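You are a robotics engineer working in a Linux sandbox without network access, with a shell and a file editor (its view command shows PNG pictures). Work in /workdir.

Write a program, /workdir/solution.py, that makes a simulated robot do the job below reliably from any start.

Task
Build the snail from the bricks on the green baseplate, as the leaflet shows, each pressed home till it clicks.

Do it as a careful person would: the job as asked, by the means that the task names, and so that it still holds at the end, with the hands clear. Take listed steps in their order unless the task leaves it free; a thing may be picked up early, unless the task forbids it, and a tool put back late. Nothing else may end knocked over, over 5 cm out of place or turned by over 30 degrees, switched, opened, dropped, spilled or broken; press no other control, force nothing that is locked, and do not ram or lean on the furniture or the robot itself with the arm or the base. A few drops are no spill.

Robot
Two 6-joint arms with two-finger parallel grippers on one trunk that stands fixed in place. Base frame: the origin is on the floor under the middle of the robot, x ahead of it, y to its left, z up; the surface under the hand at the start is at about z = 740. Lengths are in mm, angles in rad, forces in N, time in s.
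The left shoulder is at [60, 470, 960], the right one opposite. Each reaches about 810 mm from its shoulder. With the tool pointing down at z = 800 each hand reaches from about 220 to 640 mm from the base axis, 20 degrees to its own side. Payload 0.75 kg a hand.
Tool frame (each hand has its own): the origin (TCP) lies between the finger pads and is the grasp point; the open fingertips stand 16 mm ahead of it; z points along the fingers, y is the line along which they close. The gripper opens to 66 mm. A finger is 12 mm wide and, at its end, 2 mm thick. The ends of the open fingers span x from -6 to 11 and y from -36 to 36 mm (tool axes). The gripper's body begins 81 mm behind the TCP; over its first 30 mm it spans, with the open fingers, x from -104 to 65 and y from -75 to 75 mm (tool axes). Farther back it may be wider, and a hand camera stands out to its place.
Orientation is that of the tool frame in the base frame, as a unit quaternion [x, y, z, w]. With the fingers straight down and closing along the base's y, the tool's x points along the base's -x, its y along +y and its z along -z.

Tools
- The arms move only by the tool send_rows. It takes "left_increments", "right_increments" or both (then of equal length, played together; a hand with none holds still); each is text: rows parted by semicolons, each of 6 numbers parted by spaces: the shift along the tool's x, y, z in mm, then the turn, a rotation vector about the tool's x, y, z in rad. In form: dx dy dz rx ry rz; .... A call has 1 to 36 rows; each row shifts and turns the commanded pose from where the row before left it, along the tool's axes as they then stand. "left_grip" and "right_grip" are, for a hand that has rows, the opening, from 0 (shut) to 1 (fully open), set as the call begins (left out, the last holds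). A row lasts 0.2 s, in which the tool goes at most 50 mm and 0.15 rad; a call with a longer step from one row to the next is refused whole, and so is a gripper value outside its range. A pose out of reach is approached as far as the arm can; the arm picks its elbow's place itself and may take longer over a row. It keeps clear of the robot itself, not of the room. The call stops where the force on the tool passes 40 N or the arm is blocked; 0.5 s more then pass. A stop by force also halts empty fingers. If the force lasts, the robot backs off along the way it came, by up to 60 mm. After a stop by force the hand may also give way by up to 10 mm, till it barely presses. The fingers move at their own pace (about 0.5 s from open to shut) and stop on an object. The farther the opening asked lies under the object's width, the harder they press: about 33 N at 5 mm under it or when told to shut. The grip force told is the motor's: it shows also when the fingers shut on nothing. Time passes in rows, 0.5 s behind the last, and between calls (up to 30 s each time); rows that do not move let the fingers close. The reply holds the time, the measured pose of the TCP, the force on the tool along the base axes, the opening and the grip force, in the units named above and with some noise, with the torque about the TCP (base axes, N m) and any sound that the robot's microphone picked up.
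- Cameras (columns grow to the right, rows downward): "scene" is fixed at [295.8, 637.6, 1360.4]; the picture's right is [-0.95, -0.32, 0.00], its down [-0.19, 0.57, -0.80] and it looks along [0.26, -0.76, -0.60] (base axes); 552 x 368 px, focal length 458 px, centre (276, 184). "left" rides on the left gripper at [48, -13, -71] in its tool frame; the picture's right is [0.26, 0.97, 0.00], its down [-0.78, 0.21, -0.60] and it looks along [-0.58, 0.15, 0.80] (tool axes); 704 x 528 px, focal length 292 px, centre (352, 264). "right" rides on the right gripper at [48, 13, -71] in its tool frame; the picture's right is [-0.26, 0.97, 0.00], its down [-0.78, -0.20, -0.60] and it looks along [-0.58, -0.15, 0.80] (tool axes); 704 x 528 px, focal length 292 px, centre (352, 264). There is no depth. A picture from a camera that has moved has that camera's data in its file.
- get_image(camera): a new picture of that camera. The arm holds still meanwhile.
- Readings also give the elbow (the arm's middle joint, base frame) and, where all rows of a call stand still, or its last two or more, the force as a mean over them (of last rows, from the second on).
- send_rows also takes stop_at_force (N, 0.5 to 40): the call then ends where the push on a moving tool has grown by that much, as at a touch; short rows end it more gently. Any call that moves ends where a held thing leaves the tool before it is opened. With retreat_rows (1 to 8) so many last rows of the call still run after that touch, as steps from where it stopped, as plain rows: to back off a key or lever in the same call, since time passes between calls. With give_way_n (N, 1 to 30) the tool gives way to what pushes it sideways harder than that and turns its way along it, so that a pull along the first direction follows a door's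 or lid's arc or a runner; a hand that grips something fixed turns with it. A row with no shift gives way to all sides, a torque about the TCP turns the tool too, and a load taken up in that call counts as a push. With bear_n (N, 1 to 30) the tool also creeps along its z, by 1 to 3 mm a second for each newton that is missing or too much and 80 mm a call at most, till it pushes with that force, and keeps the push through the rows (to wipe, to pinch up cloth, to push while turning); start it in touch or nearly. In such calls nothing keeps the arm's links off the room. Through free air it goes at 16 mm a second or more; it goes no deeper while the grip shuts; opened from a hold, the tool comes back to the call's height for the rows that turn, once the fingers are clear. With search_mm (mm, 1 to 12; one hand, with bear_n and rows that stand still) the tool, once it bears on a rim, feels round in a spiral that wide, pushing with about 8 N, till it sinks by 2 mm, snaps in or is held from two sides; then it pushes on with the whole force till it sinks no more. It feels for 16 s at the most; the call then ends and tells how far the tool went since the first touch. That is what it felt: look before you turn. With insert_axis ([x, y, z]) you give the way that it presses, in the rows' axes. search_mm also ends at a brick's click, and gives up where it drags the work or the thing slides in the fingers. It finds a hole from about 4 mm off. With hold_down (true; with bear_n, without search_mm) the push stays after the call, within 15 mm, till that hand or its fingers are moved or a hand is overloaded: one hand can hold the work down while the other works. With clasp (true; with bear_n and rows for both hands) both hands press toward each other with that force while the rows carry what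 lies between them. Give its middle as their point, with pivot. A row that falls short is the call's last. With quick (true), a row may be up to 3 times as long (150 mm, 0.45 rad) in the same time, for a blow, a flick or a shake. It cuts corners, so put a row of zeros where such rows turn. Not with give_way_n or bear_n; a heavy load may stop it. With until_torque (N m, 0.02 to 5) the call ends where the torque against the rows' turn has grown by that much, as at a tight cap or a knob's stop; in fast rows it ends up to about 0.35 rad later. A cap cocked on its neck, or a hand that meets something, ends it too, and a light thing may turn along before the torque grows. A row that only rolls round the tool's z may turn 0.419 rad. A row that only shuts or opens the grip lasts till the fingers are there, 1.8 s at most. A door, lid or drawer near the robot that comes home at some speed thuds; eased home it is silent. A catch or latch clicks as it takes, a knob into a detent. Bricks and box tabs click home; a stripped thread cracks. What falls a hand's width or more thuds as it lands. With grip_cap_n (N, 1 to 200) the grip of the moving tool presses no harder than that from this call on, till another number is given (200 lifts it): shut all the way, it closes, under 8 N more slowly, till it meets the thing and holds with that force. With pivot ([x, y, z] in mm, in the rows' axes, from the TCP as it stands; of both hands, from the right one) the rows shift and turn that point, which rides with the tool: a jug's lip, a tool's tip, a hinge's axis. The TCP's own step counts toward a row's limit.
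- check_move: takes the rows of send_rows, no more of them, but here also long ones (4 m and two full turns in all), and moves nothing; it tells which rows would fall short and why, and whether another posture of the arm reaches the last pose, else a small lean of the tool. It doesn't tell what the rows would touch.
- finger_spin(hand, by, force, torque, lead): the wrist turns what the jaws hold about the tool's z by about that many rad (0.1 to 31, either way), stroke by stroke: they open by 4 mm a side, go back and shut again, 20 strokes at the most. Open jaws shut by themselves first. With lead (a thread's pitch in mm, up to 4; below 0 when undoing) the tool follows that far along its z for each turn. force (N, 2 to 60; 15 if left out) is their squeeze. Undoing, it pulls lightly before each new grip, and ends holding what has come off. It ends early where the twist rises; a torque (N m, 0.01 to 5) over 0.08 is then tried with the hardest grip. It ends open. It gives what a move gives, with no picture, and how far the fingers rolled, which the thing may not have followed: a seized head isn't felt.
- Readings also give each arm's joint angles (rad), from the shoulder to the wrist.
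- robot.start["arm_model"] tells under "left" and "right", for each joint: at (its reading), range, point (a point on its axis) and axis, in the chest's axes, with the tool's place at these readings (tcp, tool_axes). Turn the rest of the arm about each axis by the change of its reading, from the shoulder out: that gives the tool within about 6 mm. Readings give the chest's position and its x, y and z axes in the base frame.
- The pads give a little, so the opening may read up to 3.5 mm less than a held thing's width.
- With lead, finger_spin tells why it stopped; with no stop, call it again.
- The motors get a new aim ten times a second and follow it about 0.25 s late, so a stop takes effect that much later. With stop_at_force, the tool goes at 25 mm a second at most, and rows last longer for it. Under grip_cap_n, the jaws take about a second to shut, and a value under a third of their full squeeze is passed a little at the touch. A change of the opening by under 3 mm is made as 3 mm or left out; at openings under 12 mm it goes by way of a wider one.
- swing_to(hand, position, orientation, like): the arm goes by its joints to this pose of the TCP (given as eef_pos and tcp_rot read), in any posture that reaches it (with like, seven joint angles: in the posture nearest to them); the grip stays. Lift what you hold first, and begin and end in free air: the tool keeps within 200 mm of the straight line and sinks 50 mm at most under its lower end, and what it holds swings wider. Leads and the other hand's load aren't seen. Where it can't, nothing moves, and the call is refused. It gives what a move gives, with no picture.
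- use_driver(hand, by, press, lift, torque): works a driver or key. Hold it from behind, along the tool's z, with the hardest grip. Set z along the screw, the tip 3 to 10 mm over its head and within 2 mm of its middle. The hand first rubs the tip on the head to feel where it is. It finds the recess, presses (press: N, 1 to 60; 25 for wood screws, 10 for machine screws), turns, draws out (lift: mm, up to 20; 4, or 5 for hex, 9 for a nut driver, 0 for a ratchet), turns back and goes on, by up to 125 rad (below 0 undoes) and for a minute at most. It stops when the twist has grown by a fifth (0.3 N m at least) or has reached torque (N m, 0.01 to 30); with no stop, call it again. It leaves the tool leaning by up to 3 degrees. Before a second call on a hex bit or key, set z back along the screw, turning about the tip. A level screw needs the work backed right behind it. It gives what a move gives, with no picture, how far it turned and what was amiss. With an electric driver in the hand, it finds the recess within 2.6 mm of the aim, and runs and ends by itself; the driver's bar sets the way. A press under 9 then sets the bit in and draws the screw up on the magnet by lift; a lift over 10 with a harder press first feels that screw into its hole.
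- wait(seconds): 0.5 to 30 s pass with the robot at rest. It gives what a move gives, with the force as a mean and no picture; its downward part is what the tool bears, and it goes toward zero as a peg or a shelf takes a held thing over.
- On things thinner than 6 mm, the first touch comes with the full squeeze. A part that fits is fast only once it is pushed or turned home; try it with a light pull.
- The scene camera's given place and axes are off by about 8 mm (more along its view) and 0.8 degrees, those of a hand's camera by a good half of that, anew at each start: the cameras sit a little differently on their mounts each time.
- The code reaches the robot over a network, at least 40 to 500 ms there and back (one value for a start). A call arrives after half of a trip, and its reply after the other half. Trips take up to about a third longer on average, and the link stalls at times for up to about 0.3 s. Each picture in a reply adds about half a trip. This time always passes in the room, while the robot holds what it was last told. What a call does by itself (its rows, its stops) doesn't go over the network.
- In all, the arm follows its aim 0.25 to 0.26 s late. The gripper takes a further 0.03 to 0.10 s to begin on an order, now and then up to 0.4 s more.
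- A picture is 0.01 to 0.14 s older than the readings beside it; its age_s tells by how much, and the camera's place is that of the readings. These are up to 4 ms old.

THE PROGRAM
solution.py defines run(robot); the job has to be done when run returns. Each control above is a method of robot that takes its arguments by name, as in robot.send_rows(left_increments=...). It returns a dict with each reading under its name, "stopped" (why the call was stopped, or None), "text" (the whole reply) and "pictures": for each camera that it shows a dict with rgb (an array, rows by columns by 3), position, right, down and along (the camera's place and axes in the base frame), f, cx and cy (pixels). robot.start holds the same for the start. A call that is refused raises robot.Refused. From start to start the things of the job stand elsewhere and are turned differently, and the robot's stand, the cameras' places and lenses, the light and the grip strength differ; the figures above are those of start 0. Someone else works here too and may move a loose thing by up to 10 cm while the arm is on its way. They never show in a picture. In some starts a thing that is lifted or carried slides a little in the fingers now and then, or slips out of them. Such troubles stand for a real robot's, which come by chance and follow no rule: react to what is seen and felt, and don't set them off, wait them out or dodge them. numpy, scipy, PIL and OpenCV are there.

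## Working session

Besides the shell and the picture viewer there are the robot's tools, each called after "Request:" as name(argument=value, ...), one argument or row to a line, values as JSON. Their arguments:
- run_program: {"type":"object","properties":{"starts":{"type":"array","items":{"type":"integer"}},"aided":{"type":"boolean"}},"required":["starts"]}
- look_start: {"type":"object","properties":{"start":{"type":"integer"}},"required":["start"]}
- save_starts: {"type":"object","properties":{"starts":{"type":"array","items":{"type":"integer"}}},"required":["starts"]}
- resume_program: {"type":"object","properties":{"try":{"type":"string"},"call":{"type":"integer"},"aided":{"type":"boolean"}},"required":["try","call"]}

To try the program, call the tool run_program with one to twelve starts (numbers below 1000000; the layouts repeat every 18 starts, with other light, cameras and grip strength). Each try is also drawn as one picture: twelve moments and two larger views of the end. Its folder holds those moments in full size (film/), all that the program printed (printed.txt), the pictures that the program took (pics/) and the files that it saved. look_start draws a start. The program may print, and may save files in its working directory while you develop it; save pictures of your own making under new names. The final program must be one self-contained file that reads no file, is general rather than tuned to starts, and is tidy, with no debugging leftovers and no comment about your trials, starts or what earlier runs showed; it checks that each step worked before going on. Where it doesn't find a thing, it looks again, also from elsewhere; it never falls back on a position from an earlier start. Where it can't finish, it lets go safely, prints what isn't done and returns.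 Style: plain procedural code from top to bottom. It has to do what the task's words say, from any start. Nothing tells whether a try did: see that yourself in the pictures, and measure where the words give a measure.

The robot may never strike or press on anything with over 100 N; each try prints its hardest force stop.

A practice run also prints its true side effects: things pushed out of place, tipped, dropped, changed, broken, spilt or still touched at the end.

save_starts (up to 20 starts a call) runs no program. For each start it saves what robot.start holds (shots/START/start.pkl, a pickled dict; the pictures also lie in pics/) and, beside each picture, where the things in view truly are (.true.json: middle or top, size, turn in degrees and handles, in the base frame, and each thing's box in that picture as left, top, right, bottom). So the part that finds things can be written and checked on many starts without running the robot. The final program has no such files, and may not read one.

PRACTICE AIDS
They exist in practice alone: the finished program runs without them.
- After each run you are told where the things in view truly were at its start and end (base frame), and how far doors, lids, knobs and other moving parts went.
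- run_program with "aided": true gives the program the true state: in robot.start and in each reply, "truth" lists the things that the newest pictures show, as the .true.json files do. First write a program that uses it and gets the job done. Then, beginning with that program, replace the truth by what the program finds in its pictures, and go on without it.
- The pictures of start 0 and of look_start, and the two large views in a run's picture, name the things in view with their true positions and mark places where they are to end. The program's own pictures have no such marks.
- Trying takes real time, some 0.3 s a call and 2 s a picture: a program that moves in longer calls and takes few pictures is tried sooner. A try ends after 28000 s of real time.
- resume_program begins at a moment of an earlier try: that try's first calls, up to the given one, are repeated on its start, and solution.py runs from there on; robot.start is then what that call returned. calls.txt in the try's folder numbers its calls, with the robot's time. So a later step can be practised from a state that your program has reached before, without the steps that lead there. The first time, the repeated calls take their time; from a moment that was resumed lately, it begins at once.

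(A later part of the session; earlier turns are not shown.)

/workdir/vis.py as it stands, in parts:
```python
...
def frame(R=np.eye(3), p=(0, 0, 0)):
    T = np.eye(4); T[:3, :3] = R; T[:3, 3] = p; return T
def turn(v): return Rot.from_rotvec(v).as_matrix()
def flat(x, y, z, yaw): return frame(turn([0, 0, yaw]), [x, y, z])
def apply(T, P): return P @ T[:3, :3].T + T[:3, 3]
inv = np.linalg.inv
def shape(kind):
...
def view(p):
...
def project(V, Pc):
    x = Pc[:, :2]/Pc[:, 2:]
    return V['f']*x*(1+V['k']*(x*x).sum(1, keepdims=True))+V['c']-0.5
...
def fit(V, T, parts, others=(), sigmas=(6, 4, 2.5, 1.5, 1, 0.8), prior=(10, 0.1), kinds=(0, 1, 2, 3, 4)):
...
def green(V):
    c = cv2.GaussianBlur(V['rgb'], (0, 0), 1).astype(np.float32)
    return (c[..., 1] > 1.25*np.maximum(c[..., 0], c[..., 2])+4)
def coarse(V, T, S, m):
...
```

View /workdir/v/a.png

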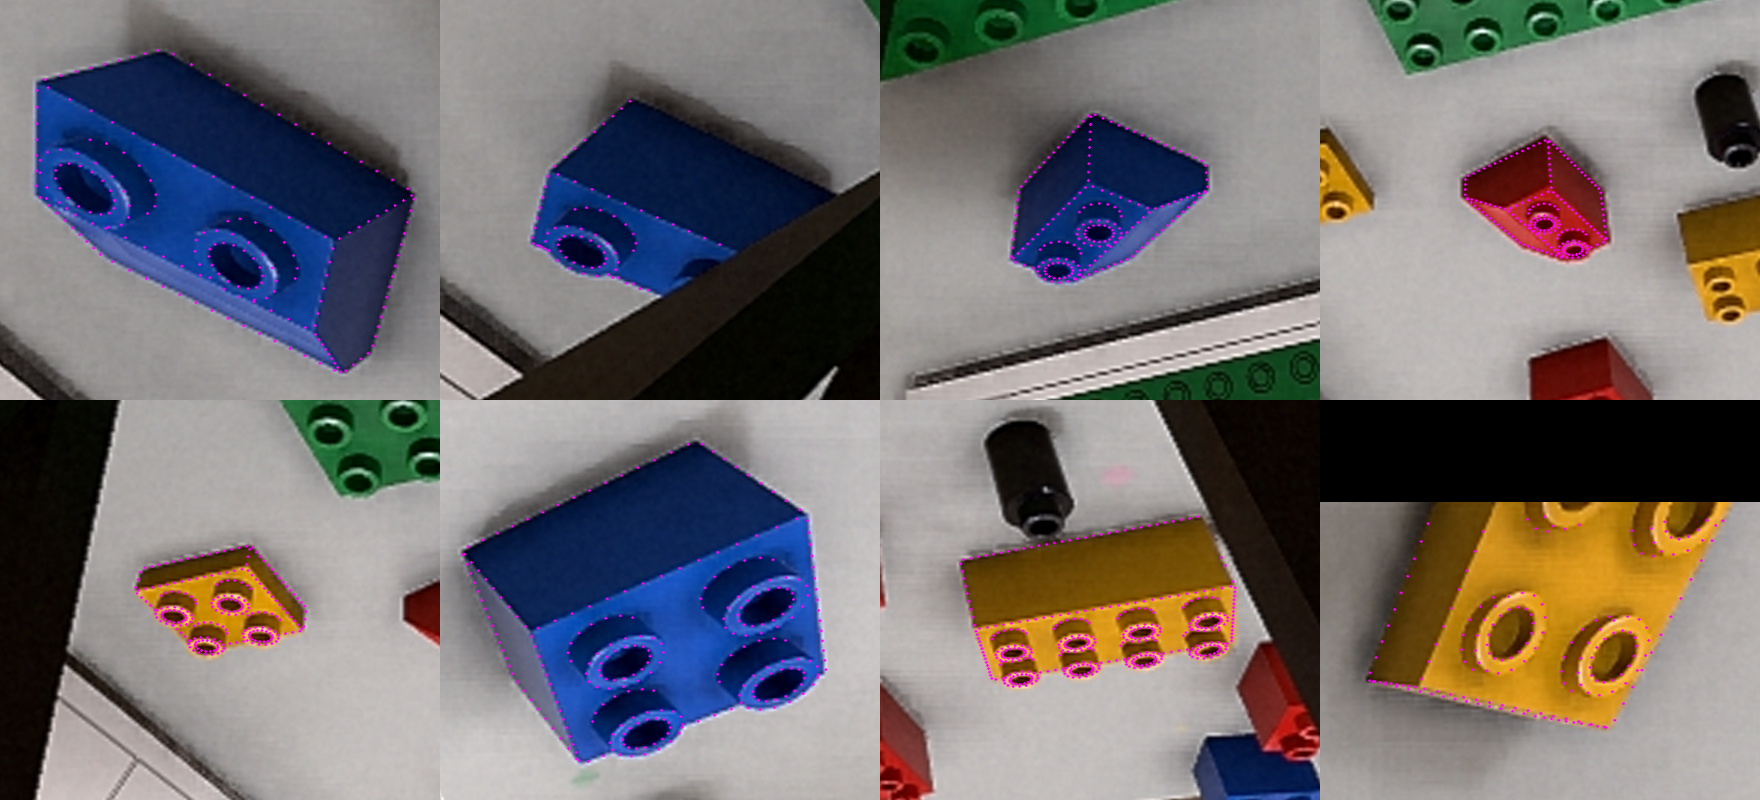

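```bash
cd /workdir; cat > kin.py <<'E'
import numpy as np
from scipy.spatial.transform import Rotation as Rot
from vis import frame, turn, inv
def chain(start, h):
    m = start['arm_model'][h]; use = [0, 1, 3, 4, 5, 6]
    o = np.array(start['chest position']); g = lambda k: np.array(m[k], float)[use]
    U, _, Vt = np.linalg.svd(np.array(m['tool_axes']).T)
    ax = g('axis'); ax /= np.linalg.norm(ax, axis=1)[:, None]
    return dict(at=g('at'), range=g('range'), point=g('point')+o, axis=ax, tool=frame(U @ Vt, m['tcp']+o))
def forward(A, q):
    T = np.eye(4); ax = np.zeros((6, 3)); pt = np.zeros((6, 3))
    Rs = Rot.from_rotvec(A['axis']*(q-A['at'])[:, None]).as_matrix()
    for j in range(6):
        ax[j] = T[:3, :3] @ A['axis'][j]; pt[j] = T[:3, :3] @ A['point'][j]+T[:3, 3]
        T = T @ frame(Rs[j], A['point'][j]-Rs[j] @ A['point'][j])
    T = T @ A['tool']
    return T, np.r_[np.cross(ax, T[:3, 3]-pt).T, ax.T]
def gap(T0, T1): return np.r_[T1[:3, 3]-T0[:3, 3], Rot.from_matrix(T1[:3, :3] @ T0[:3, :3].T).as_rotvec()]
def solve(A, T, q):
    q = np.array(q, float)
    for i in range(30):
        F, J = forward(A, q); e = gap(F, T)
        if np.abs(e*[1, 1, 1, 200, 200, 200]).max() < 0.01: break
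        d = np.linalg.solve(J, e); q += d*min(1, 0.4/np.abs(d).max())
    return q
def pose(r, h): return frame(Rot.from_quat(r[h+'_tcp_rot']).as_matrix(), r[h+'_eef_pos'])
def joints(r, h): return np.array(r[h+'_joint angles'])[[0, 1, 3, 4, 5, 6]]
E
python3 - <<'E'
from kin import *
import pickle
np.set_printoptions(precision=1, suppress=True, linewidth=200,floatmode='fixed')
st=pickle.load(open('shots/1/start.pkl','rb')); A=chain(st,'right')
log=pickle.load(open('runs/004_start1/log.pkl','rb')); pm=pc=None
for tag,cp,cR,r,g in log:
    q=joints(r,'right'); qm=solve(A,pose(r,'right'),q); qc=solve(A,frame(cR,cp),q)
    if pm is not None: print('%5s'%tag,'dcmd',' '.join('%6.1f'%v for v in (qc-pc)*1000),'| dmeas',' '.join('%6.1f'%v for v in (qm-pm)*1000),'| lag',' '.join('%5.1f'%v for v in (qc-qm)*1000),'|', '%.1f'%(np.abs(qm-q).max()*1000))
    pm,pc=qm,qc
E
```

```text
 zero dcmd    0.0    0.0   -0.0    0.0    0.0   -0.0 | dmeas    1.0    2.7   -3.3   -1.3   -1.0    1.4 | lag   6.2   4.8   4.9   0.7 -15.3  10.0 | 1.3
 zero dcmd    0.0   -0.0    0.0    0.0   -0.0   -0.0 | dmeas   -0.4    0.2   -0.8    1.6   -0.7   -0.8 | lag   6.6   4.5   5.7  -0.9 -14.6  10.8 | 1.4
 zero dcmd    0.0   -0.0    0.0   -0.0   -0.0    0.0 | dmeas    1.0   -0.2   -0.4   -1.3   -1.0    1.3 | lag   5.6   4.7   6.1   0.4 -13.6   9.5 | 1.9
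    b dcmd   -0.0  106.9   95.6    0.0 -202.6   -0.1 | dmeas    1.6  100.8   92.3    0.2 -206.0    1.5 | lag   4.0  10.8   9.4   0.3 -10.2   7.9 | 3.4
 zero dcmd   -0.0    0.0   -0.0   -0.0    0.0    0.0 | dmeas    0.6    1.1    0.8   -0.4    0.8    0.7 | lag   3.4   9.7   8.5   0.6 -11.0   7.2 | 2.1
 zero dcmd    0.0    0.0   -0.0   -0.0    0.0    0.0 | dmeas   -0.3    0.8    0.3    1.4    0.4   -0.9 | lag   3.7   8.8   8.3  -0.7 -11.5   8.1 | 1.7
  ax0 dcmd   -1.2    2.4   -4.6   -0.0    2.1   -1.2 | dmeas    0.3    2.9   -0.5   -0.4    0.5    0.5 | lag   2.1   8.4   4.2  -0.4  -9.8   6.3 | 1.1
  ax0 dcmd   -1.2    2.5   -4.6   -0.0    2.2   -1.2 | dmeas   -0.4    4.3   -2.4    1.4   -0.3   -1.1 | lag   1.3   6.6   2.0  -1.8  -7.3   6.1 | 1.6
  ax0 dcmd   -1.2    2.5   -4.6   -0.0    2.2   -1.2 | dmeas    0.9    2.8   -4.1   -1.4   -0.3    1.5 | lag  -0.8   6.2   1.4  -0.4  -4.8   3.4 | 1.1
  ax0 dcmd   -1.2    2.5   -4.7   -0.0    2.2   -1.2 | dmeas   -0.6    2.8   -5.3    0.4   -0.4   -0.8 | lag  -1.4   5.9   2.1  -0.8  -2.3   2.9 | 2.6
  ax0 dcmd    1.2   -2.5    4.7    0.0   -2.2    1.2 | dmeas   -0.2    0.5   -0.9    0.0    0.4   -0.2 | lag   0.1   2.9   7.6  -0.8  -4.9   4.4 | 2.2
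  ax0 dcmd    1.2   -2.5    4.6    0.0   -2.2    1.2 | dmeas   -0.5    1.2   -1.8    1.4    2.2   -1.1 | lag   1.8  -0.7  14.1  -2.1  -9.3   6.8 | 2.2
  ax0 dcmd    1.2   -2.5    4.7    0.0   -2.2    1.2 | dmeas    0.7    0.2    5.7   -0.8   -0.2    1.0 | lag   2.4  -3.4  13.1  -1.4 -11.3   7.0 | 1.2
  ax0 dcmd    1.2   -2.5    4.6    0.0   -2.1    1.2 | dmeas    0.2    0.1    3.2   -0.4   -0.5    0.4 | lag   3.4  -5.9  14.4  -0.9 -12.9   7.8 | 1.0
  ax0 dcmd    1.3   -2.4    4.5   -0.0   -2.1    1.3 | dmeas    2.3   -0.4    4.4   -0.4   -1.3    2.4 | lag   2.4  -7.9  14.5  -0.6 -13.7   6.7 | 1.3
  ax0 dcmd    1.3   -2.4    4.6    0.0   -2.1    1.3 | dmeas    0.3    0.2    3.8   -0.4   -1.2    0.5 | lag   3.4 -10.6  15.2  -0.3 -14.7   7.5 | 1.2
  ax0 dcmd   -2.5    4.8   -9.1    0.0    4.2   -2.5 | dmeas    0.2   -0.3    1.0    0.0   -0.7    0.2 | lag   0.6  -5.4   5.2  -0.2  -9.8   4.7 | 1.5
  ax1 dcmd    1.6    1.9   -3.7    0.0    1.7    1.6 | dmeas    0.1    0.7   -1.7   -0.0    1.0    0.1 | lag   2.1  -4.2   3.2  -0.2  -9.1   6.2 | 1.2
  ax1 dcmd    1.6    2.0   -3.7    0.0    1.7    1.6 | dmeas   -0.4   -0.8   -0.0    0.4   -2.0   -0.6 | lag   4.1  -1.4  -0.4  -0.6  -5.4   8.4 | 1.8
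  ax1 dcmd    1.6    2.0   -3.7   -0.0    1.7    1.6 | dmeas    2.7    0.7   -2.7    0.0    2.1    2.7 | lag   3.0  -0.1  -1.4  -0.6  -5.7   7.3 | 1.3
  ax1 dcmd    1.6    2.0   -3.7   -0.0    1.7    1.6 | dmeas    1.6    0.7   -8.9    0.7    2.5    1.2 | lag   3.0   1.1   3.8  -1.4  -6.6   7.6 | 1.3
  ax1 dcmd   -1.6   -2.0    3.7   -0.0   -1.7   -1.6 | dmeas    0.2    0.3   -1.3   -0.0    1.0    0.2 | lag   1.3  -1.2   8.9  -1.4  -9.3   5.9 | 1.3
  ax1 dcmd   -1.6   -2.0    3.7   -0.0   -1.7   -1.6 | dmeas    0.1   -0.1    0.5    0.0   -0.4    0.1 | lag  -0.4  -3.1  12.1  -1.4 -10.6   4.2 | 1.0
  ax1 dcmd   -1.6   -1.9    3.6   -0.0   -1.7   -1.6 | dmeas   -0.7    0.7   -0.5    1.4    1.4   -1.3 | lag  -1.3  -5.6  16.2  -2.8 -13.7   4.0 | 2.3
  ax1 dcmd   -1.6   -1.9    3.6   -0.0   -1.7   -1.6 | dmeas   -0.8   -0.3    4.2   -1.8   -2.7    1.9 | lag  -2.0  -7.3  15.6  -1.0 -12.6   0.4 | 1.6
  ax1 dcmd   -1.6   -1.9    3.6   -0.0   -1.7   -1.6 | dmeas   -3.2    0.8   -0.5    1.4    1.2   -3.9 | lag  -0.4 -10.1  19.7  -2.4 -15.5   2.7 | 2.2
  ax1 dcmd   -1.6   -1.9    3.6   -0.0   -1.7   -1.6 | dmeas   -0.9   -1.3    4.8   -0.4   -0.6   -0.7 | lag  -1.0 -10.7  18.5  -2.0 -16.6   1.9 | 1.6
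  ax1 dcmd    3.1    3.8   -7.2    0.0    3.4    3.1 | dmeas   -0.2   -0.8    2.2   -0.0   -1.4   -0.2 | lag   2.3  -6.1   9.2  -2.0 -11.8   5.2 | 1.4
  ax2 dcmd    0.0   -1.6   -0.7   -0.0    2.3    0.0 | dmeas   -0.0    0.2    0.1    0.0   -0.2   -0.0 | lag   2.3  -7.9   8.4  -2.0  -9.3   5.2 | 1.5
  ax2 dcmd    0.0   -1.6   -0.7   -0.0    2.3    0.0 | dmeas    0.2    0.0   -0.4    0.0    0.4    0.2 | lag   2.2  -9.6   8.1  -2.0  -7.3   5.1 | 1.2
  ax2 dcmd    0.0   -1.6   -0.8   -0.0    2.4    0.0 | dmeas    0.5    1.8   -2.6   -0.4    3.6    0.7 | lag   1.6 -12.9   9.9  -1.7  -8.6   4.4 | 2.0
  ax2 dcmd    0.0   -1.6   -0.7   -0.0    2.4    0.0 | dmeas    0.7   -0.4   -0.4   -1.7    2.0    1.5 | lag   0.9 -14.2   9.6   0.1  -8.2   2.9 | 2.2
  ax2 dcmd   -0.0    1.6    0.7    0.0   -2.4   -0.0 | dmeas    0.0   -0.2   -0.1   -0.0    0.2   -2.0 | lag   0.9 -12.4  10.4   0.1 -10.8   4.9 | 2.2
  ax2 dcmd   -0.0    1.6    0.7    0.0   -2.3   -0.0 | dmeas    0.2    0.0   -0.4    0.0    0.4    0.2 | lag   0.8 -10.8  11.6   0.1 -13.6   4.7 | 2.6
  ax2 dcmd   -0.0    1.6    0.8    0.0   -2.4   -0.0 | dmeas   -0.9   -1.7    3.5    2.1   -5.9   -1.8 | lag   1.6  -7.5   8.8  -2.0 -10.0   6.5 | 1.5
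  ax2 dcmd   -0.0    1.6    0.7    0.0   -2.3   -0.0 | dmeas    0.0    0.0    0.0    0.0    0.0    0.0 | lag   1.6  -5.9   9.5  -2.0 -12.4   6.5 | 1.5
  ax2 dcmd   -0.0    1.6    0.7    0.0   -2.3   -0.0 | dmeas    0.2    0.8   -1.1    0.0    0.3    0.2 | lag   1.4  -5.1  11.3  -2.0 -15.0   6.3 | 1.3
  ax2 dcmd    0.0    1.6    0.7   -0.0   -2.3    0.0 | dmeas    0.7    0.6    0.0   -1.4   -2.2    1.3 | lag   0.7  -4.0  12.0  -0.6 -15.2   4.9 | 0.8
  ax2 dcmd    0.0   -3.3   -1.4   -0.0    4.7    0.0 | dmeas   -0.1    0.2   -0.5   -0.0    0.2   -0.1 | lag   0.8  -7.5  11.0  -0.6 -10.7   5.1 | 0.8
  yaw dcmd   -3.8   97.7 -111.3   -0.0   13.6   -3.7 | dmeas   -1.0   87.2 -105.2    1.5    6.8    0.3 | lag  -1.9   3.0   4.9  -2.1  -3.9   1.0 | 1.2
  yaw dcmd    0.1    0.1   -0.2   -0.6    0.2 -785.0 | dmeas   -0.1    1.3   -2.2   -1.8    0.6 -776.8 | lag  -1.7   1.8   6.9  -0.9  -4.3  -7.1 | 2.1
  yaw dcmd    0.1   -0.1    0.2   -0.6   -0.4 -785.0 | dmeas   -1.3    2.0   -2.4   -1.2    2.5 -786.3 | lag  -0.3  -0.3   9.5  -0.3  -7.2  -5.8 | 2.9
  yaw dcmd   -0.3   -0.2    0.5    1.5   -0.5 2355.2 | dmeas    0.5    0.0    3.3    2.4   -3.4 2339.7 | lag  -1.1  -0.6   6.7  -1.1  -4.4   9.6 | 1.3
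  yaw dcmd    0.1   -0.2    0.5   -0.1   -0.8  785.5 | dmeas   -0.4    1.0   -1.1   -1.2    1.3  795.8 | lag  -0.7  -1.8   8.2   0.0  -6.5  -0.7 | 1.9
   hi dcmd    0.3  -87.2  -53.4   -1.4  141.4 -3140.8 | dmeas    0.3  -56.8  -49.5   -2.8  135.2 -3145.9 | lag  -0.7 -32.1   4.3   1.4  -0.2   4.5 | 2.5
    c dcmd  -82.1   13.2  235.2   -0.1 -248.5  -81.9 | dmeas  -77.3   -6.4  234.0   -0.5 -247.8  -70.9 | lag  -5.5 -12.4   5.4   1.8  -0.9  -6.5 | 1.5
    c dcmd  152.1  205.4 -402.4    0.1  197.1  151.9 | dmeas  147.7  181.0 -382.3   -2.0  187.3  145.2 | lag  -1.2  12.0 -14.7   4.0   8.9   0.2 | 1.6
    c dcmd  -70.0 -113.9  224.0   -0.1 -110.1  -69.9 | dmeas  -66.3  -74.6  209.3    2.3  -98.6  -66.9 | lag  -4.9 -27.3  -0.0   1.6  -2.7  -2.8 | 1.1
    c dcmd    0.0    0.0   -0.0   -0.0    0.0    0.0 | dmeas   -1.1   -1.6    1.1    0.2   -1.6   -4.0 | lag  -3.7 -25.8  -1.2   1.4  -1.1   1.2 | 2.9
    c dcmd  124.0 -316.8  519.9    1.4 -203.0 1694.0 | dmeas  114.1 -319.4  518.3    2.8 -209.9 1687.1 | lag   6.1 -23.2   0.4   0.0   5.8   8.1 | 1.8
    c dcmd -303.5 -237.5  413.2   -0.2 -175.5 -303.4 | dmeas -292.6 -239.3  405.6   -0.8 -167.0 -294.0 | lag  -4.8 -21.4   8.0   0.7  -2.7  -1.3 | 1.8
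    c dcmd -210.5  -48.9   79.5   -0.2  -30.5 -210.4 | dmeas -214.0  -51.8   77.1    9.7  -28.4 -221.6 | lag  -1.4 -18.5  10.4  -9.2  -4.8   9.8 | 2.4
    c dcmd -230.5  294.2 -506.7   -0.3  212.5 -230.3 | dmeas -230.5  269.4 -489.1    3.0  198.4 -229.0 | lag  -1.4   6.3  -7.1 -12.5   9.3   8.6 | 2.3
    c dcmd  249.6  256.4 -478.9    0.2  222.5  249.6 | dmeas  247.6  254.3 -476.9   -2.9  224.2  251.2 | lag   0.6   8.3  -9.2  -9.5   7.6   7.0 | 1.2
    c dcmd   70.0 -483.4  312.7    0.1  170.7   69.9 | dmeas   61.9 -452.0  303.5    0.4  168.8   63.2 | lag   8.7 -23.2  -0.0  -9.8   9.5  13.7 | 2.2
```

```bash
cd /workdir
cat > build.sh <<'E'
#!/bin/bash
# concatenates dev parts into solution.py
cat "$@" | grep -v -E '^from (vis|kin|mot) import' > solution.py
E
chmod +x build.sh
cat > e2.py <<'E'
import pickle
DOWN = np.diag([-1., 1, -1])
def txt(rows): return '; '.join(' '.join('%.5f' % v for v in r) for r in rows)
def run(robot):
    np.set_printoptions(precision=2, suppress=True, linewidth=200)
    r = robot.start; log = []
    A = {h: chain(r, h) for h in ('left', 'right')}; cmd = {h: pose(r, h) for h in A}; Q = {h: joints(r, h) for h in A}
    plate = [t for t in r['truth'] if 'base plate' in t['name']][0]
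    def go(h, p, yaw, tilt=0):
        nonlocal r
        T = frame(turn([0, 0, yaw]) @ turn([0, tilt, 0]) @ DOWN, p)
        q0 = Q[h]; q = solve(A[h], T, np.r_[q0[:5], 0]); q[5] = (q[5]+np.pi) % (2*np.pi)-np.pi
        if (q < A[h]['range'][:, 0]+.03).any() or (q > A[h]['range'][:, 1]-.03).any() or np.abs(gap(forward(A[h], q)[0], T)).max() > .1: return False
        n = int(max(np.linalg.norm(T[:3, 3]-cmd[h][:3, 3])/35, np.abs(q-q0)[[0, 3, 5]].sum()/.12, np.linalg.norm(gap(T, cmd[h])[3:])/.1))+1
        rows = []; p0 = cmd[h][:3, 3]
        for s in np.arange(1, n+1)/n:
            N = frame(forward(A[h], q0+s*(q-q0))[0][:3, :3], p0+s*(T[:3, 3]-p0)); d = inv(cmd[h]) @ N
            rows.append(np.r_[d[:3, 3], Rot.from_matrix(d[:3, :3]).as_rotvec()]); cmd[h] = N
        rows += [np.zeros(6)]*2
        for k in range(0, len(rows), 36): r = robot.send_rows(**{h+'_increments': txt(rows[k:k+36])})
        Q[h] = q
        e = gap(T, pose(r, h))
        if r['stopped'] or 'reach' in r['text'] or np.abs(e[:3]).max() > 25: print(h, p, e, r['stopped'], [l for l in r['text'].split('\n') if 'reach' in l])
        return True
    go('left', [300, 400, 950], 0)
    for h, s in (('right', -1), ('left', 1)):
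        for z in (830, 930):
            for az in (5, 30, 50):
                for rad in (330, 450, 560):
                    p = np.array([60+rad*np.cos(np.radians(az)), s*(470-rad*np.sin(np.radians(az))), z])
                    d = np.array(plate['centre'])-p
                    if np.hypot(*d[:2]) > (250 if z == 830 else 400) or p[0] > 560: continue
                    if go(h, p, np.arctan2(d[1], d[0]), -0.2*(np.hypot(*d[:2]) > 200)):
                        log.append((h, r, robot.get_image(camera=h)['pictures'][h]))
        go(h, [300, s*400, 950], 0)
    pickle.dump((plate, log), open('log.pkl', 'wb'))
E
./build.sh vis.py kin.py e2.py
```

```text
(no output)
```

Request:
run_program(
  starts=[7,11,12],
  aided=true,
)

```text
start 7: the program ran to its end; ended at 72 s after 36 calls; force stops 0; side effects: none; picture: runs/005_start7/film.png
truly, at the start (base frame, mm): green base plate middle [517.0, -205.0, 745.0], turned -109.0 degrees; yellow two-by-two sloped brick middle [611.0, -447.0, 752.0], turned 162.0 degrees; yellow two-by-four brick middle [465.0, 52.0, 752.0], turned -85.0 degrees; yellow two-by-four brick middle [427.0, -507.0, 752.0], turned -103.0 degrees; red two-by-three brick middle [439.0, -30.0, 752.0], turned -31.0 degrees; red two-by-three brick middle [329.0, -185.0, 752.0], turned -80.0 degrees; yellow two-by-two brick middle [428.0, 135.0, 752.0], turned 98.0 degrees; red two-by-two brick middle [532.0, 95.0, 752.0], turned -105.0 degrees; white two-by-two brick middle [372.0, -76.0, 752.0], turned 134.0 degrees; blue two-by-two brick middle [318.0, -20.0, 752.0], turned 80.0 degrees; yellow two-by-three brick middle [391.0, -316.0, 752.0], turned 61.0 degrees; red two-by-two sloped brick middle [362.0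, 191.0, 752.0], turned 151.0 degrees; blue two-by-two brick middle [360.0, 127.0, 752.0], turned -164.0 degrees; blue two-by-two sloped brick middle [327.0, -267.0, 752.0], turned -30.0 degrees; blue two-by-two building plate middle [477.0, -402.0, 745.0], turned -78.0 degrees; yellow two-by-two building plate middle [547.0, -449.0, 745.0], turned -102.0 degrees
truly, at the end (base frame, mm): green base plate middle [517.0, -205.0, 745.0], turned -109.0 degrees; yellow two-by-two sloped brick middle [611.0, -447.0, 752.0], turned 162.0 degrees; yellow two-by-four brick middle [465.0, 52.0, 752.0], turned -85.0 degrees; yellow two-by-four brick middle [427.0, -507.0, 752.0], turned -103.0 degrees; red two-by-three brick middle [439.0, -30.0, 752.0], turned -31.0 degrees; red two-by-three brick middle [329.0, -185.0, 752.0], turned -80.0 degrees; yellow two-by-two brick middle [428.0, 135.0, 752.0], turned 98.0 degrees; red two-by-two brick middle [532.0, 95.0, 752.0], turned -105.0 degrees; white two-by-two brick middle [372.0, -76.0, 752.0], turned 134.0 degrees; blue two-by-two brick middle [318.0, -20.0, 752.0], turned 80.0 degrees; yellow two-by-three brick middle [391.0, -316.0, 752.0], turned 61.0 degrees; red two-by-two sloped brick middle [362.0, 191.0, 752.0], turned 151.0 degrees; blue two-by-two brick middle [360.0, 127.0, 752.0], turned -164.0 degrees; blue two-by-two sloped brick middle [327.0, -267.0, 752.0], turned -30.0 degrees; blue two-by-two building plate middle [477.0, -402.0, 745.0], turned -78.0 degrees; yellow two-by-two building plate middle [547.0, -449.0, 745.0], turned -102.0 degrees

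start 11: the program ran to its end; ended at 95 s after 43 calls; force stops 0; side effects: none; picture: runs/005_start11/film.png
truly, at the start (base frame, mm): green base plate middle [440.0, -35.0, 745.0], turned 92.0 degrees; yellow two-by-two sloped brick middle [446.0, -201.0, 752.0], turned 100.0 degrees; yellow two-by-four brick middle [522.0, 208.0, 752.0], turned 18.0 degrees; yellow two-by-four brick middle [313.0, -243.0, 752.0], turned 9.0 degrees; red two-by-three brick middle [298.0, 33.0, 752.0], turned -100.0 degrees; red two-by-three brick middle [425.0, -309.0, 752.0], turned -179.0 degrees; yellow two-by-two brick middle [295.0, -133.0, 752.0], turned 57.0 degrees; red two-by-two brick middle [342.0, -41.0, 752.0], turned 180.0 degrees; white two-by-two brick middle [389.0, -209.0, 752.0], turned -51.0 degrees; blue two-by-two brick middle [578.0, -31.0, 752.0], turned -48.0 degrees; yellow two-by-three brick middle [375.0, -395.0, 752.0], turned 41.0 degrees; red two-by-two sloped brick middle [336.0, 167.0, 752.0], turned 151.0 degrees; blue two-by-two brick middle [418.0, 251.0, 752.0], turned 153.0 degrees; blue two-by-two sloped brick middle [522.0, -265.0, 752.0], turned 137.0 degrees; blue two-by-two building plate middle [511.0, -179.0, 745.0], turned -37.0 degrees; yellow two-by-two building plate middle [507.0, -397.0, 745.0], turned -42.0 degrees
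truly, at the end (base frame, mm): green base plate middle [440.0, -35.0, 745.0], turned 92.0 degrees; yellow two-by-two sloped brick middle [446.0, -201.0, 752.0], turned 100.0 degrees; yellow two-by-four brick middle [522.0, 208.0, 752.0], turned 18.0 degrees; yellow two-by-four brick middle [313.0, -243.0, 752.0], turned 9.0 degrees; red two-by-three brick middle [298.0, 33.0, 752.0], turned -100.0 degrees; red two-by-three brick middle [425.0, -309.0, 752.0], turned -179.0 degrees; yellow two-by-two brick middle [295.0, -133.0, 752.0], turned 57.0 degrees; red two-by-two brick middle [342.0, -41.0, 752.0], turned 180.0 degrees; white two-by-two brick middle [389.0, -209.0, 752.0], turned -51.0 degrees; blue two-by-two brick middle [578.0, -31.0, 752.0], turned -48.0 degrees; yellow two-by-three brick middle [375.0, -395.0, 752.0], turned 41.0 degrees; red two-by-two sloped brick middle [336.0, 167.0, 752.0], turned 151.0 degrees; blue two-by-two brick middle [418.0, 251.0, 752.0], turned 153.0 degrees; blue two-by-two sloped brick middle [522.0, -265.0, 752.0], turned 137.0 degrees; blue two-by-two building plate middle [511.0, -179.0, 745.0], turned -37.0 degrees; yellow two-by-two building plate middle [507.0, -397.0, 745.0], turned -42.0 degrees

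start 12: the program ran to its end; ended at 76 s after 41 calls; force stops 0; side effects: none; picture: runs/005_start12/film.png
truly, at the start (base frame, mm): green base plate middle [482.0, 29.0, 745.0], turned 91.0 degrees; yellow two-by-two sloped brick middle [428.0, 185.0, 752.0], turned 6.0 degrees; yellow two-by-four brick middle [356.0, 19.0, 752.0], turned -152.0 degrees; yellow two-by-four brick middle [590.0, -310.0, 752.0], turned 12.0 degrees; red two-by-three brick middle [368.0, 331.0, 752.0], turned -58.0 degrees; red two-by-three brick middle [339.0, -113.0, 752.0], turned -131.0 degrees; yellow two-by-two brick middle [498.0, 229.0, 752.0], turned 150.0 degrees; red two-by-two brick middle [566.0, 51.0, 752.0], turned 7.0 degrees; white two-by-two brick middle [379.0, -228.0, 752.0], turned 81.0 degrees; blue two-by-two brick middle [434.0, 355.0, 752.0], turned -8.0 degrees; yellow two-by-three brick middle [456.0, -153.0, 752.0], turned 11.0 degrees; red two-by-two sloped brick middle [521.0, 164.0, 752.0], turned -55.0 degrees; blue two-by-two brick middle [549.0, 289.0, 752.0], turned 125.0 degrees; blue two-by-two sloped brick middle [598.0, -54.0, 752.0], turned -25.0 degrees; blue two-by-two building plate middle [451.0, -218.0, 745.0], turned 84.0 degrees; yellow two-by-two building plate middle [603.0, -123.0, 745.0], turned 129.0 degrees
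truly, at the end (base frame, mm): green base plate middle [482.0, 29.0, 745.0], turned 91.0 degrees; yellow two-by-two sloped brick middle [428.0, 185.0, 752.0], turned 6.0 degrees; yellow two-by-four brick middle [356.0, 19.0, 752.0], turned -152.0 degrees; yellow two-by-four brick middle [590.0, -310.0, 752.0], turned 12.0 degrees; red two-by-three brick middle [368.0, 331.0, 752.0], turned -58.0 degrees; red two-by-three brick middle [339.0, -113.0, 752.0], turned -131.0 degrees; yellow two-by-two brick middle [498.0, 229.0, 752.0], turned 150.0 degrees; red two-by-two brick middle [566.0, 51.0, 752.0], turned 7.0 degrees; white two-by-two brick middle [379.0, -228.0, 752.0], turned 81.0 degrees; blue two-by-two brick middle [434.0, 355.0, 752.0], turned -8.0 degrees; yellow two-by-three brick middle [456.0, -153.0, 752.0], turned 11.0 degrees; red two-by-two sloped brick middle [521.0, 164.0, 752.0], turned -55.0 degrees; blue two-by-two brick middle [549.0, 289.0, 752.0], turned 125.0 degrees; blue two-by-two sloped brick middle [598.0, -54.0, 752.0], turned -25.0 degrees; blue two-by-two building plate middle [451.0, -218.0, 745.0], turned 84.0 degrees; yellow two-by-two building plate middle [603.0, -123.0, 745.0], turned 129.0 degrees
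```

```bash
cd /workdir; ls runs
```

```text
002_start1
003_start0
004_start1
005_start11
005_start12
005_start7
```

```bash
cd /workdir; sed -i 's/^G = dict.*/G = dict(R=4.53, r=3.0, sh=4.12, H=19.2, h=6.4, gap=0.25, lip=7.0, flat=16.0, base=6.4)/' vis.py; cat > t4.py <<'E'
from vis import *
from kin import *
import pickle,time
np.set_printoptions(precision=2, suppress=True, linewidth=200)
res={}
for s in (7,11,12):
  plate,log=pickle.load(open(f'runs/005_start{s}/log.pkl','rb'))
  S=shape('base'); T0=flat(*plate['centre'][:2],740,np.radians(plate['yaw'])); out=[]
  for k,(h,r,p) in enumerate(log):
    V=view(p); m=green(V)&~V['mask']
    uv=project(V,apply(inv(V['T'])@T0,S['corners'])); im=np.zeros(m.shape,np.uint8); cv2.fillConvexPoly(im,cv2.convexHull(uv.astype(np.int32)),1)
    n,lab=cv2.connectedComponents(m.astype(np.uint8)); cnt=np.bincount(lab[im>0],minlength=n); m=np.isin(lab,[j for j in range(1,n) if cnt[j]>0.3*(lab==j).sum()])
    T,sc=coarse(V,T0,S,m)
    T,_=fit(V,T,[(S,np.eye(4))],sigmas=(6,4,2.5),kinds=(0,))
    T,d=fit(V,T,[(S,np.eye(4))],sigmas=(2.5,1.5,1,0.8),prior=(50,.3))
    if d is None: continue
    E=T0@inv(T); Tt=pose(r,h); q=np.sqrt(np.average(d['r']**2,weights=d['conf']))
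    print(s,k,h[0],Tt[:3,3].round(),'%.2f'%sc,'err',(E@Tt)[:3,3]-Tt[:3,3],np.degrees(Rot.from_matrix(E[:3,:3]).as_rotvec()),len(d['r']),'%.2f %.2f'%(d['conf'].mean(),q))
    out.append((h,r,V['T'],T,q,d['conf'].mean(),(d['J'].T*d['conf'])@d['J']))
  res[s]=(T0,out)
pickle.dump(res,open('v/fit2.pkl','wb'))
E
python3 t4.py
```

```text
7 0 r [ 505. -428.  832.] 0.95 err [-3.02 -5.22  3.38] [ 0.8   1.38 -5.07] 3129 0.94 0.58
7 1 r [ 346. -305.  826.] 0.96 err [-5.88 -2.98  1.18] [-0.35  1.56 -5.78] 3175 0.96 0.55
7 2 r [ 449. -245.  834.] 0.96 err [-4.32 -3.31  0.99] [-0.02  1.84 -5.56] 2718 0.95 0.55
7 3 r [ 273. -218.  826.] 0.95 err [-5.19 -1.01 -1.32] [-0.56  1.1  -6.41] 2837 0.94 0.57
7 4 r [ 349. -126.  835.] 0.96 err [-3.51 -1.66 -1.13] [-0.37  1.61 -5.35] 2702 0.96 0.51
7 5 r [420. -42. 834.] 0.97 err [-2.15 -0.39  0.07] [ 0.19  1.73 -4.74] 2925 0.96 0.49
7 6 r [ 390. -440.  926.] 0.95 err [ 0.03 -5.49  9.3 ] [ 1.35  3.64 -5.07] 3287 0.92 0.49
7 7 r [ 506. -430.  932.] 0.95 err [-5.23 -3.04  8.64] [ 0.38  0.83 -4.69] 3284 0.93 0.52
7 8 r [ 346. -304.  926.] 0.96 err [-6.29  0.86  3.83] [-0.47  1.94 -5.55] 3258 0.95 0.46
7 9 r [ 447. -246.  933.] 0.85 err [-3.11 -1.27  3.13] [-0.11  2.41 -5.04] 3031 0.94 0.51
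7 10 r [ 272. -217.  926.] 0.96 err [-7.88  3.58  2.07] [-0.81  1.75 -6.08] 2961 0.92 0.45
7 11 r [ 347. -126.  934.] 0.95 err [-4.28 -1.44  1.7 ] [-0.    1.88 -4.77] 2783 0.94 0.49
7 12 r [419. -41. 934.] 0.96 err [-2.07 -1.92  2.9 ] [ 0.64  1.91 -4.21] 2990 0.93 0.47
7 13 l [546. 190. 933.] 0.92 err [0.2  5.74 9.2 ] [1.85 2.87 0.68] 3230 0.86 0.66
7 14 l [350. 126. 922.] 0.92 err [-4.06 11.03  3.87] [1.82 2.45 1.28] 3241 0.87 0.61
7 15 l [419.  43. 934.] 0.94 err [-4.08  9.91 -0.37] [1.81 1.7  1.11] 3250 0.89 0.46
11 0 r [ 451. -242.  837.] 0.97 err [  5.63   3.58 -10.95] [-1.47  1.58  1.88] 3055 0.96 0.44
11 1 r [ 544. -189.  832.] 0.97 err [  3.13   2.5  -11.78] [-2.    1.32  1.15] 3237 0.97 0.48
11 2 r [ 274. -216.  826.] 0.96 err [  9.56  -3.9  -11.18] [-1.82  0.82  1.41] 3212 0.95 0.46
11 3 r [ 348. -126.  833.] 0.95 err [  8.96  -5.48 -12.1 ] [-1.89  0.66  1.24] 3239 0.97 0.48
11 4 r [421. -40. 833.] 0.75 err [20.47  0.85 -1.52] [-2.8  10.74  0.71] 2745 0.45 0.87
11 5 r [ 348. -303.  928.] 0.96 err [ 9.51 -0.45 -8.42] [-1.58  1.98  1.62] 3283 0.95 0.46
11 6 r [ 450. -247.  933.] 0.96 err [ 5.24  3.16 -8.27] [-1.95  1.32  1.58] 3181 0.96 0.43
11 7 r [ 545. -190.  932.] 0.97 err [ 1.67  3.25 -9.68] [-2.25  0.93  0.81] 3290 0.97 0.47
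11 8 r [ 274. -216.  928.] 0.96 err [ 9.38 -3.82 -7.17] [-2.31  0.8   0.94] 3248 0.95 0.38
11 9 r [ 347. -126.  932.] 0.82 err [ 9.29 -3.67 -9.23] [-2.48  0.73  0.78] 3298 0.96 0.47
11 10 r [419. -41. 931.] 0.64 err [ 13.97 -55.6   -7.85] [13.38  2.66  1.89] 3240 0.68 0.76
11 11 l [545. 191. 833.] 0.93 err [-1.31 -3.44 -6.42] [ 0.1  -0.43  7.68] 2977 0.97 0.46
11 12 l [350. 129. 818.] 0.96 err [-1.52 -5.44 -7.45] [-0.3  -1.74  7.77] 3170 0.97 0.40
11 13 l [424.  42. 832.] 0.98 err [-1.26 -5.28 -8.48] [-0.73 -1.69  7.69] 2927 0.96 0.39
11 14 l [347. 302. 928.] 0.91 err [ 0.28 -3.44 -2.  ] [-0.17 -0.03  7.96] 3248 0.94 0.50
11 15 l [448. 246. 932.] 0.93 err [-1.4  -3.67 -2.84] [ 0.04 -0.44  7.91] 3186 0.95 0.42
11 16 l [544. 192. 935.] 0.94 err [-3.02 -4.71 -5.31] [ 0.11 -0.59  7.84] 3067 0.96 0.43
11 17 l [273. 217. 926.] 0.93 err [-3.94 -7.25 -1.25] [-0.69 -0.27  8.18] 3250 0.95 0.42
11 18 l [347. 128. 932.] 0.96 err [ 0.41 -6.26 -5.51] [-0.27 -1.04  7.61] 3242 0.96 0.47
11 19 l [422.  40. 932.] 0.97 err [-2.12 -5.74 -7.88] [-0.8  -1.71  7.71] 3143 0.96 0.43
12 0 r [ 542. -190.  834.] 0.96 err [-6.58 -2.68  7.8 ] [-3.55 -1.13  2.77] 3196 0.87 0.67
12 1 r [ 349. -127.  822.] 0.94 err [-5.73  5.06  7.34] [-3.14 -1.09  3.12] 3224 0.87 0.60
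12 2 r [418. -43. 834.] 0.90 err [-1.96  6.22  6.36] [-3.48 -1.38  2.14] 2905 0.91 0.70
12 3 r [ 346. -302.  926.] 0.92 err [-1.81 -4.74 23.98] [-3.78  2.49  2.89] 3282 0.80 0.67
12 4 r [ 448. -246.  933.] 0.94 err [ 0.18 -1.47 12.74] [-3.78  1.38  2.94] 3284 0.78 0.55
12 5 r [ 546. -190.  933.] 0.96 err [-7.54  0.07 10.71] [-4.   -1.48  1.98] 3285 0.82 0.47
12 6 r [ 272. -217.  928.] 0.93 err [ 0.49  4.59 14.57] [-3.7  -0.45  2.96] 3246 0.79 0.70
12 7 r [ 347. -127.  934.] 0.95 err [-2.2   6.55  9.01] [-3.56 -1.19  2.29] 3253 0.84 0.59
12 8 r [418. -42. 936.] 0.60 err [-0.57  7.18  7.05] [-3.67 -1.27  1.76] 2941 0.85 0.56
12 9 l [447. 247. 835.] 0.97 err [-3.45  0.55  9.  ] [ 0.4  -1.17 -0.14] 3196 0.95 0.46
12 10 l [546. 191. 833.] 0.96 err [-3.44 -1.91  7.63] [-0.04 -1.38 -0.53] 3197 0.96 0.44
12 11 l [350. 129. 820.] 0.97 err [-3.8  -6.14  7.1 ] [-0.57 -0.55 -0.36] 3204 0.97 0.44
12 12 l [420.  42. 833.] 0.89 err [-3.29 -4.98  6.94] [-0.91 -0.39 -0.48] 2342 0.96 0.42
12 13 l [347. 302. 927.] 0.93 err [-2.47 -0.79 10.64] [ 0.19 -0.82 -0.24] 3269 0.92 0.49
12 14 l [446. 245. 933.] 0.96 err [-2.31 -0.92 10.57] [ 0.42 -0.95 -0.32] 3285 0.95 0.43
12 15 l [546. 191. 932.] 0.94 err [-3.94 -2.62 10.42] [ 0.41 -1.44 -0.45] 3205 0.95 0.42
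12 16 l [274. 218. 928.] 0.94 err [-7.32 -6.84 10.51] [-0.27 -0.68 -0.1 ] 3251 0.93 0.41
12 17 l [348. 126. 931.] 0.96 err [-3.54 -6.81 10.12] [-0.29 -0.25 -0.28] 3280 0.95 0.44
12 18 l [419.  42. 930.] 0.76 err [-0.59 -3.92  8.93] [-0.92  0.46 -0.47] 3031 0.95 0.50
```

```bash
cd /workdir; cat > t5.py <<'E'
from vis import *
from kin import *
import pickle
from scipy.optimize import least_squares
np.set_printoptions(precision=2, suppress=True, linewidth=200)
res=pickle.load(open('v/fit2.pkl','rb'))
for s,h in ((7,'right'),(11,'right'),(11,'left'),(12,'left')):
  T0,out=res[s]; st=pickle.load(open(f'shots/{s}/start.pkl','rb')); A=chain(st,h)
  ob=[o for o in out if o[0]==h and o[4]<0.585 and o[5]>.9]
  M=inv(pose(ob[0][1],h))@ob[0][2]
  Ms=[inv(pose(o[1],h))@o[2] for o in ob]; M=frame(Rot.from_matrix([m[:3,:3] for m in Ms]).mean().as_matrix(),np.mean([m[:3,3] for m in Ms],0))
  qs=[solve(A,o[2]@inv(M),joints(o[1],h)) for o in ob]
  def resid(x,mode,raw=False):
    P=T0@flat(x[12],x[13],x[14],x[15]); R=[]
    for o,q in zip(ob,qs):
      J=forward(A,q)[1]; dq=x[:6].copy()
      if mode: 
        tau=np.array([0,np.sin(q[1]+.2)*1.0+0.6*np.cos(q[1]+q[2]-np.pi/2),0.6*np.cos(q[1]+q[2]-np.pi/2),0,0,0]); dq+=tau*[0,x[16],x[17],0,0,0]
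      C=forward(A,q+dq)[0]@frame(turn(x[9:12]),x[6:9])@M
      E=inv(o[3])@o[2]@inv(C)@P; e=np.r_[E[:3,3],Rot.from_matrix(E[:3,:3]).as_rotvec()]
      if raw:
        tc=inv(o[3])@o[2]@inv(M); R.append(np.r_[T0[:3,:3]@((E@tc)[:3,3]-tc[:3,3]),np.degrees(T0[:3,:3]@e[3:])]); continue
      cov=np.linalg.inv(o[6])*30+np.diag([.3,.3,.3,.002,.002,.002])**2
      R.append(np.linalg.cholesky(np.linalg.inv(cov)).T@e)
    if raw: return np.array(R)
    return np.r_[np.concatenate(R),x/np.r_[[.03]*5,.1,[3]*3,[.007]*3,.4,.4,.4,.006,.03,.03]]
  for mode in (0,1):
    f=least_squares(resid,np.zeros(18),args=(mode,),loss='soft_l1',x_scale=np.r_[[.01]*6,[1]*3,[.01]*3,1,1,1,.01,.01,.01]); x=f.x
    print(s,h,mode,'cost %.1f'%f.cost,'dq',np.degrees(x[:6]),'cam',x[6:9],np.degrees(x[9:12]),x[12:15],np.degrees(x[15:]))
  print(resid(x,mode,True))
E
python3 t5.py
```

```text
7 right 0 cost 39.5 dq [-0.84  0.13  0.06  1.55  0.95  3.71] cam [ 3.12  0.66 -1.35] [0.26 0.1  0.01] [ 0.7  -0.5  -0.06] [-0.02  0.    0.  ]
7 right 1 cost 34.4 dq [-0.81  0.46  0.08  1.53  1.08  3.74] cam [ 3.07  0.54 -1.8 ] [0.2  0.11 0.02] [ 0.21 -0.19 -0.13] [-0.03 -0.13 -0.53]
[[-0.64 -0.67  2.6  -0.51 -0.39  0.04]
 [-0.65  0.13  0.44 -0.32 -0.09 -0.16]
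 [ 0.21  0.57  0.49 -0.29  0.12 -0.2 ]
 [-1.32  3.3  -0.43 -0.49 -0.31 -0.55]
 [-0.66 -0.2  -1.64 -0.15 -0.36  0.01]
 [-1.45  0.63 -0.57  0.09 -0.38  0.16]
 [ 3.81 -3.31  8.2  -0.16  1.85 -0.05]
 [-3.14  1.32  7.49 -1.1  -0.9   0.05]
 [-1.23  2.78  2.66 -0.72  0.2  -0.34]
 [ 1.33  1.87  2.31 -0.52  0.63 -0.06]
 [-3.24  6.17  2.66 -1.   -0.01 -0.64]
 [-1.27 -0.69  0.92  0.11 -0.2   0.2 ]
 [-1.34 -1.08  2.18  0.53 -0.24  0.25]]
11 right 0 cost 20.5 dq [-0.01  0.6  -0.72 -0.96  1.96 -0.31] cam [-4.52 -5.92  9.82] [-0.21  0.13 -0.  ] [-0.52  0.7   0.2 ] [-0.48  0.    0.  ]
11 right 1 cost 14.8 dq [-0.02  1.17 -0.76 -1.04  1.9  -0.29] cam [-4.63 -5.9   8.56] [-0.28  0.   -0.  ] [-0.11  0.17  0.05] [-0.49 -0.23 -0.29]
[[ 0.41 -0.11  0.59 -0.11 -0.04  0.12]
 [ 1.33 -0.24  0.25 -0.07  0.04  0.14]
 [-0.75  0.06 -0.14  0.06 -0.07 -0.14]
 [-0.05  0.36 -0.49 -0.06 -0.08 -0.07]
 [ 0.6  -0.79  1.8  -0.13  0.31  0.03]
 [-1.04  0.17  2.81 -0.36 -0.22  0.08]
 [-0.3   0.55  2.23 -0.29 -0.33  0.1 ]
 [-2.05  0.22  2.7  -0.31  0.08 -0.31]
 [-0.36  2.16  1.75 -0.59  0.08 -0.27]]
11 left 0 cost 15.9 dq [ 0.19  0.42  0.05 -0.12 -1.35  7.76] cam [-1.2  -2.72  3.57] [-0.69 -0.18 -0.02] [-0.45 -0.27 -0.02] [-0.09  0.    0.  ]
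11 left 1 cost 14.8 dq [ 0.11 -0.15  0.52 -0.04 -1.48  7.69] cam [-1.68 -3.07  4.59] [-0.73 -0.   -0.02] [-0.26 -0.17  0.03] [-0.06  0.2  -0.25]
[[ 0.41 -0.37  0.94  0.16 -0.22 -0.24]
 [-0.78 -0.07 -0.48  0.01 -0.35  0.15]
 [-0.15  0.27 -0.72 -0.12 -0.4   0.04]
 [ 0.07  1.15  3.39  0.3   0.28  0.1 ]
 [-0.73  0.57  3.31  0.4  -0.25  0.  ]
 [-1.82 -1.05  1.97  0.23 -0.45 -0.11]
 [-4.34 -1.01  3.74  0.52 -0.09  0.51]
 [ 0.52 -0.2   1.37  0.15  0.22 -0.04]
 [-1.55  0.45 -0.1  -0.18 -0.41  0.05]]
12 left 0 cost 25.7 dq [ 0.28  0.53 -0.52 -0.13 -1.   -0.46] cam [ 0.54 -1.46 -9.56] [-0.03  0.31  0.  ] [-1.2  -3.69 -0.03] [-0.36  0.    0.  ]
12 left 1 cost 24.6 dq [ 0.32  0.07 -0.1  -0.09 -1.02 -0.58] cam [ 0.73 -1.43 -9.27] [-0.07  0.4   0.  ] [-0.97 -2.37  0.02] [-0.52  0.2  -0.32]
[[-0.31  1.03  0.85  0.21 -0.08  0.08]
 [-0.55 -0.19  0.41  0.01 -0.3  -0.13]
 [-0.29 -0.14 -0.87 -0.16 -0.15  0.07]
 [-0.16  0.86 -0.29 -0.39 -0.09 -0.07]
 [ 1.2   1.19  0.99  0.1   0.2   0.02]
 [ 0.69 -0.14  1.97  0.3   0.15 -0.11]
 [-1.25 -0.8   3.1   0.46 -0.35 -0.07]
 [-2.16 -1.58  0.59  0.14 -0.12  0.34]
 [-0.1  -0.75  1.67  0.14  0.19  0.13]
 [ 2.43  2.05  1.53 -0.4   0.77 -0.09]]
```

```bash
cd /workdir; cat > t6.py <<'E'
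from vis import *
from kin import *
import pickle
from scipy.optimize import least_squares
np.set_printoptions(precision=2, suppress=True, linewidth=200)
sets=[]
for s in (7,11,12):
  plate,log=pickle.load(open(f'runs/005_start{s}/log.pkl','rb'))
  for h in ('right','left'):
    L=[l for l in log if l[0]==h]
    img=np.max([l[2]['rgb'].max(2) for l in L],0)
    M=inv(pose(L[0][1],h))@view(L[0][2])['T']; sets.append((s,h,img,M))
    print(s,h,M[:3,3],M[:3,:3].T.ravel(),np.percentile(img[img<60],[5,50,95]))
cv2.imwrite('v/a.png',np.vstack([np.hstack([(255*(x[2]/255)**.5).astype(np.uint8) for x in sets[k::2]]) for k in (0,1)])[::1])
pickle.dump(sets,open('v/fing.pkl','wb'))
E
python3 t6.py
```

```text
7 right [ 48.47  11.04 -71.17] [-0.25  0.97 -0.   -0.78 -0.21 -0.6  -0.58 -0.15  0.8 ] [12. 22. 38.]
7 left [ 48.55 -12.12 -70.87] [ 0.26  0.97 -0.   -0.78  0.21 -0.6  -0.58  0.15  0.8 ] [ 6. 18. 34.]
11 right [ 46.58  13.01 -70.61] [-0.26  0.97  0.   -0.78 -0.21 -0.6  -0.58 -0.15  0.8 ] [13. 17. 34.]
11 left [ 48.62 -13.75 -71.14] [ 0.26  0.97 -0.   -0.77  0.2  -0.6  -0.58  0.15  0.8 ] [10. 17. 33.]
12 right [ 49.19  12.21 -71.29] [-0.26  0.97  0.   -0.78 -0.2  -0.6  -0.58 -0.15  0.8 ] [ 6. 10. 30.]
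12 left [ 47.49 -11.77 -71.05] [ 0.25  0.97 -0.   -0.78  0.2  -0.6  -0.58  0.15  0.8 ] [ 5.  9. 26.]
```

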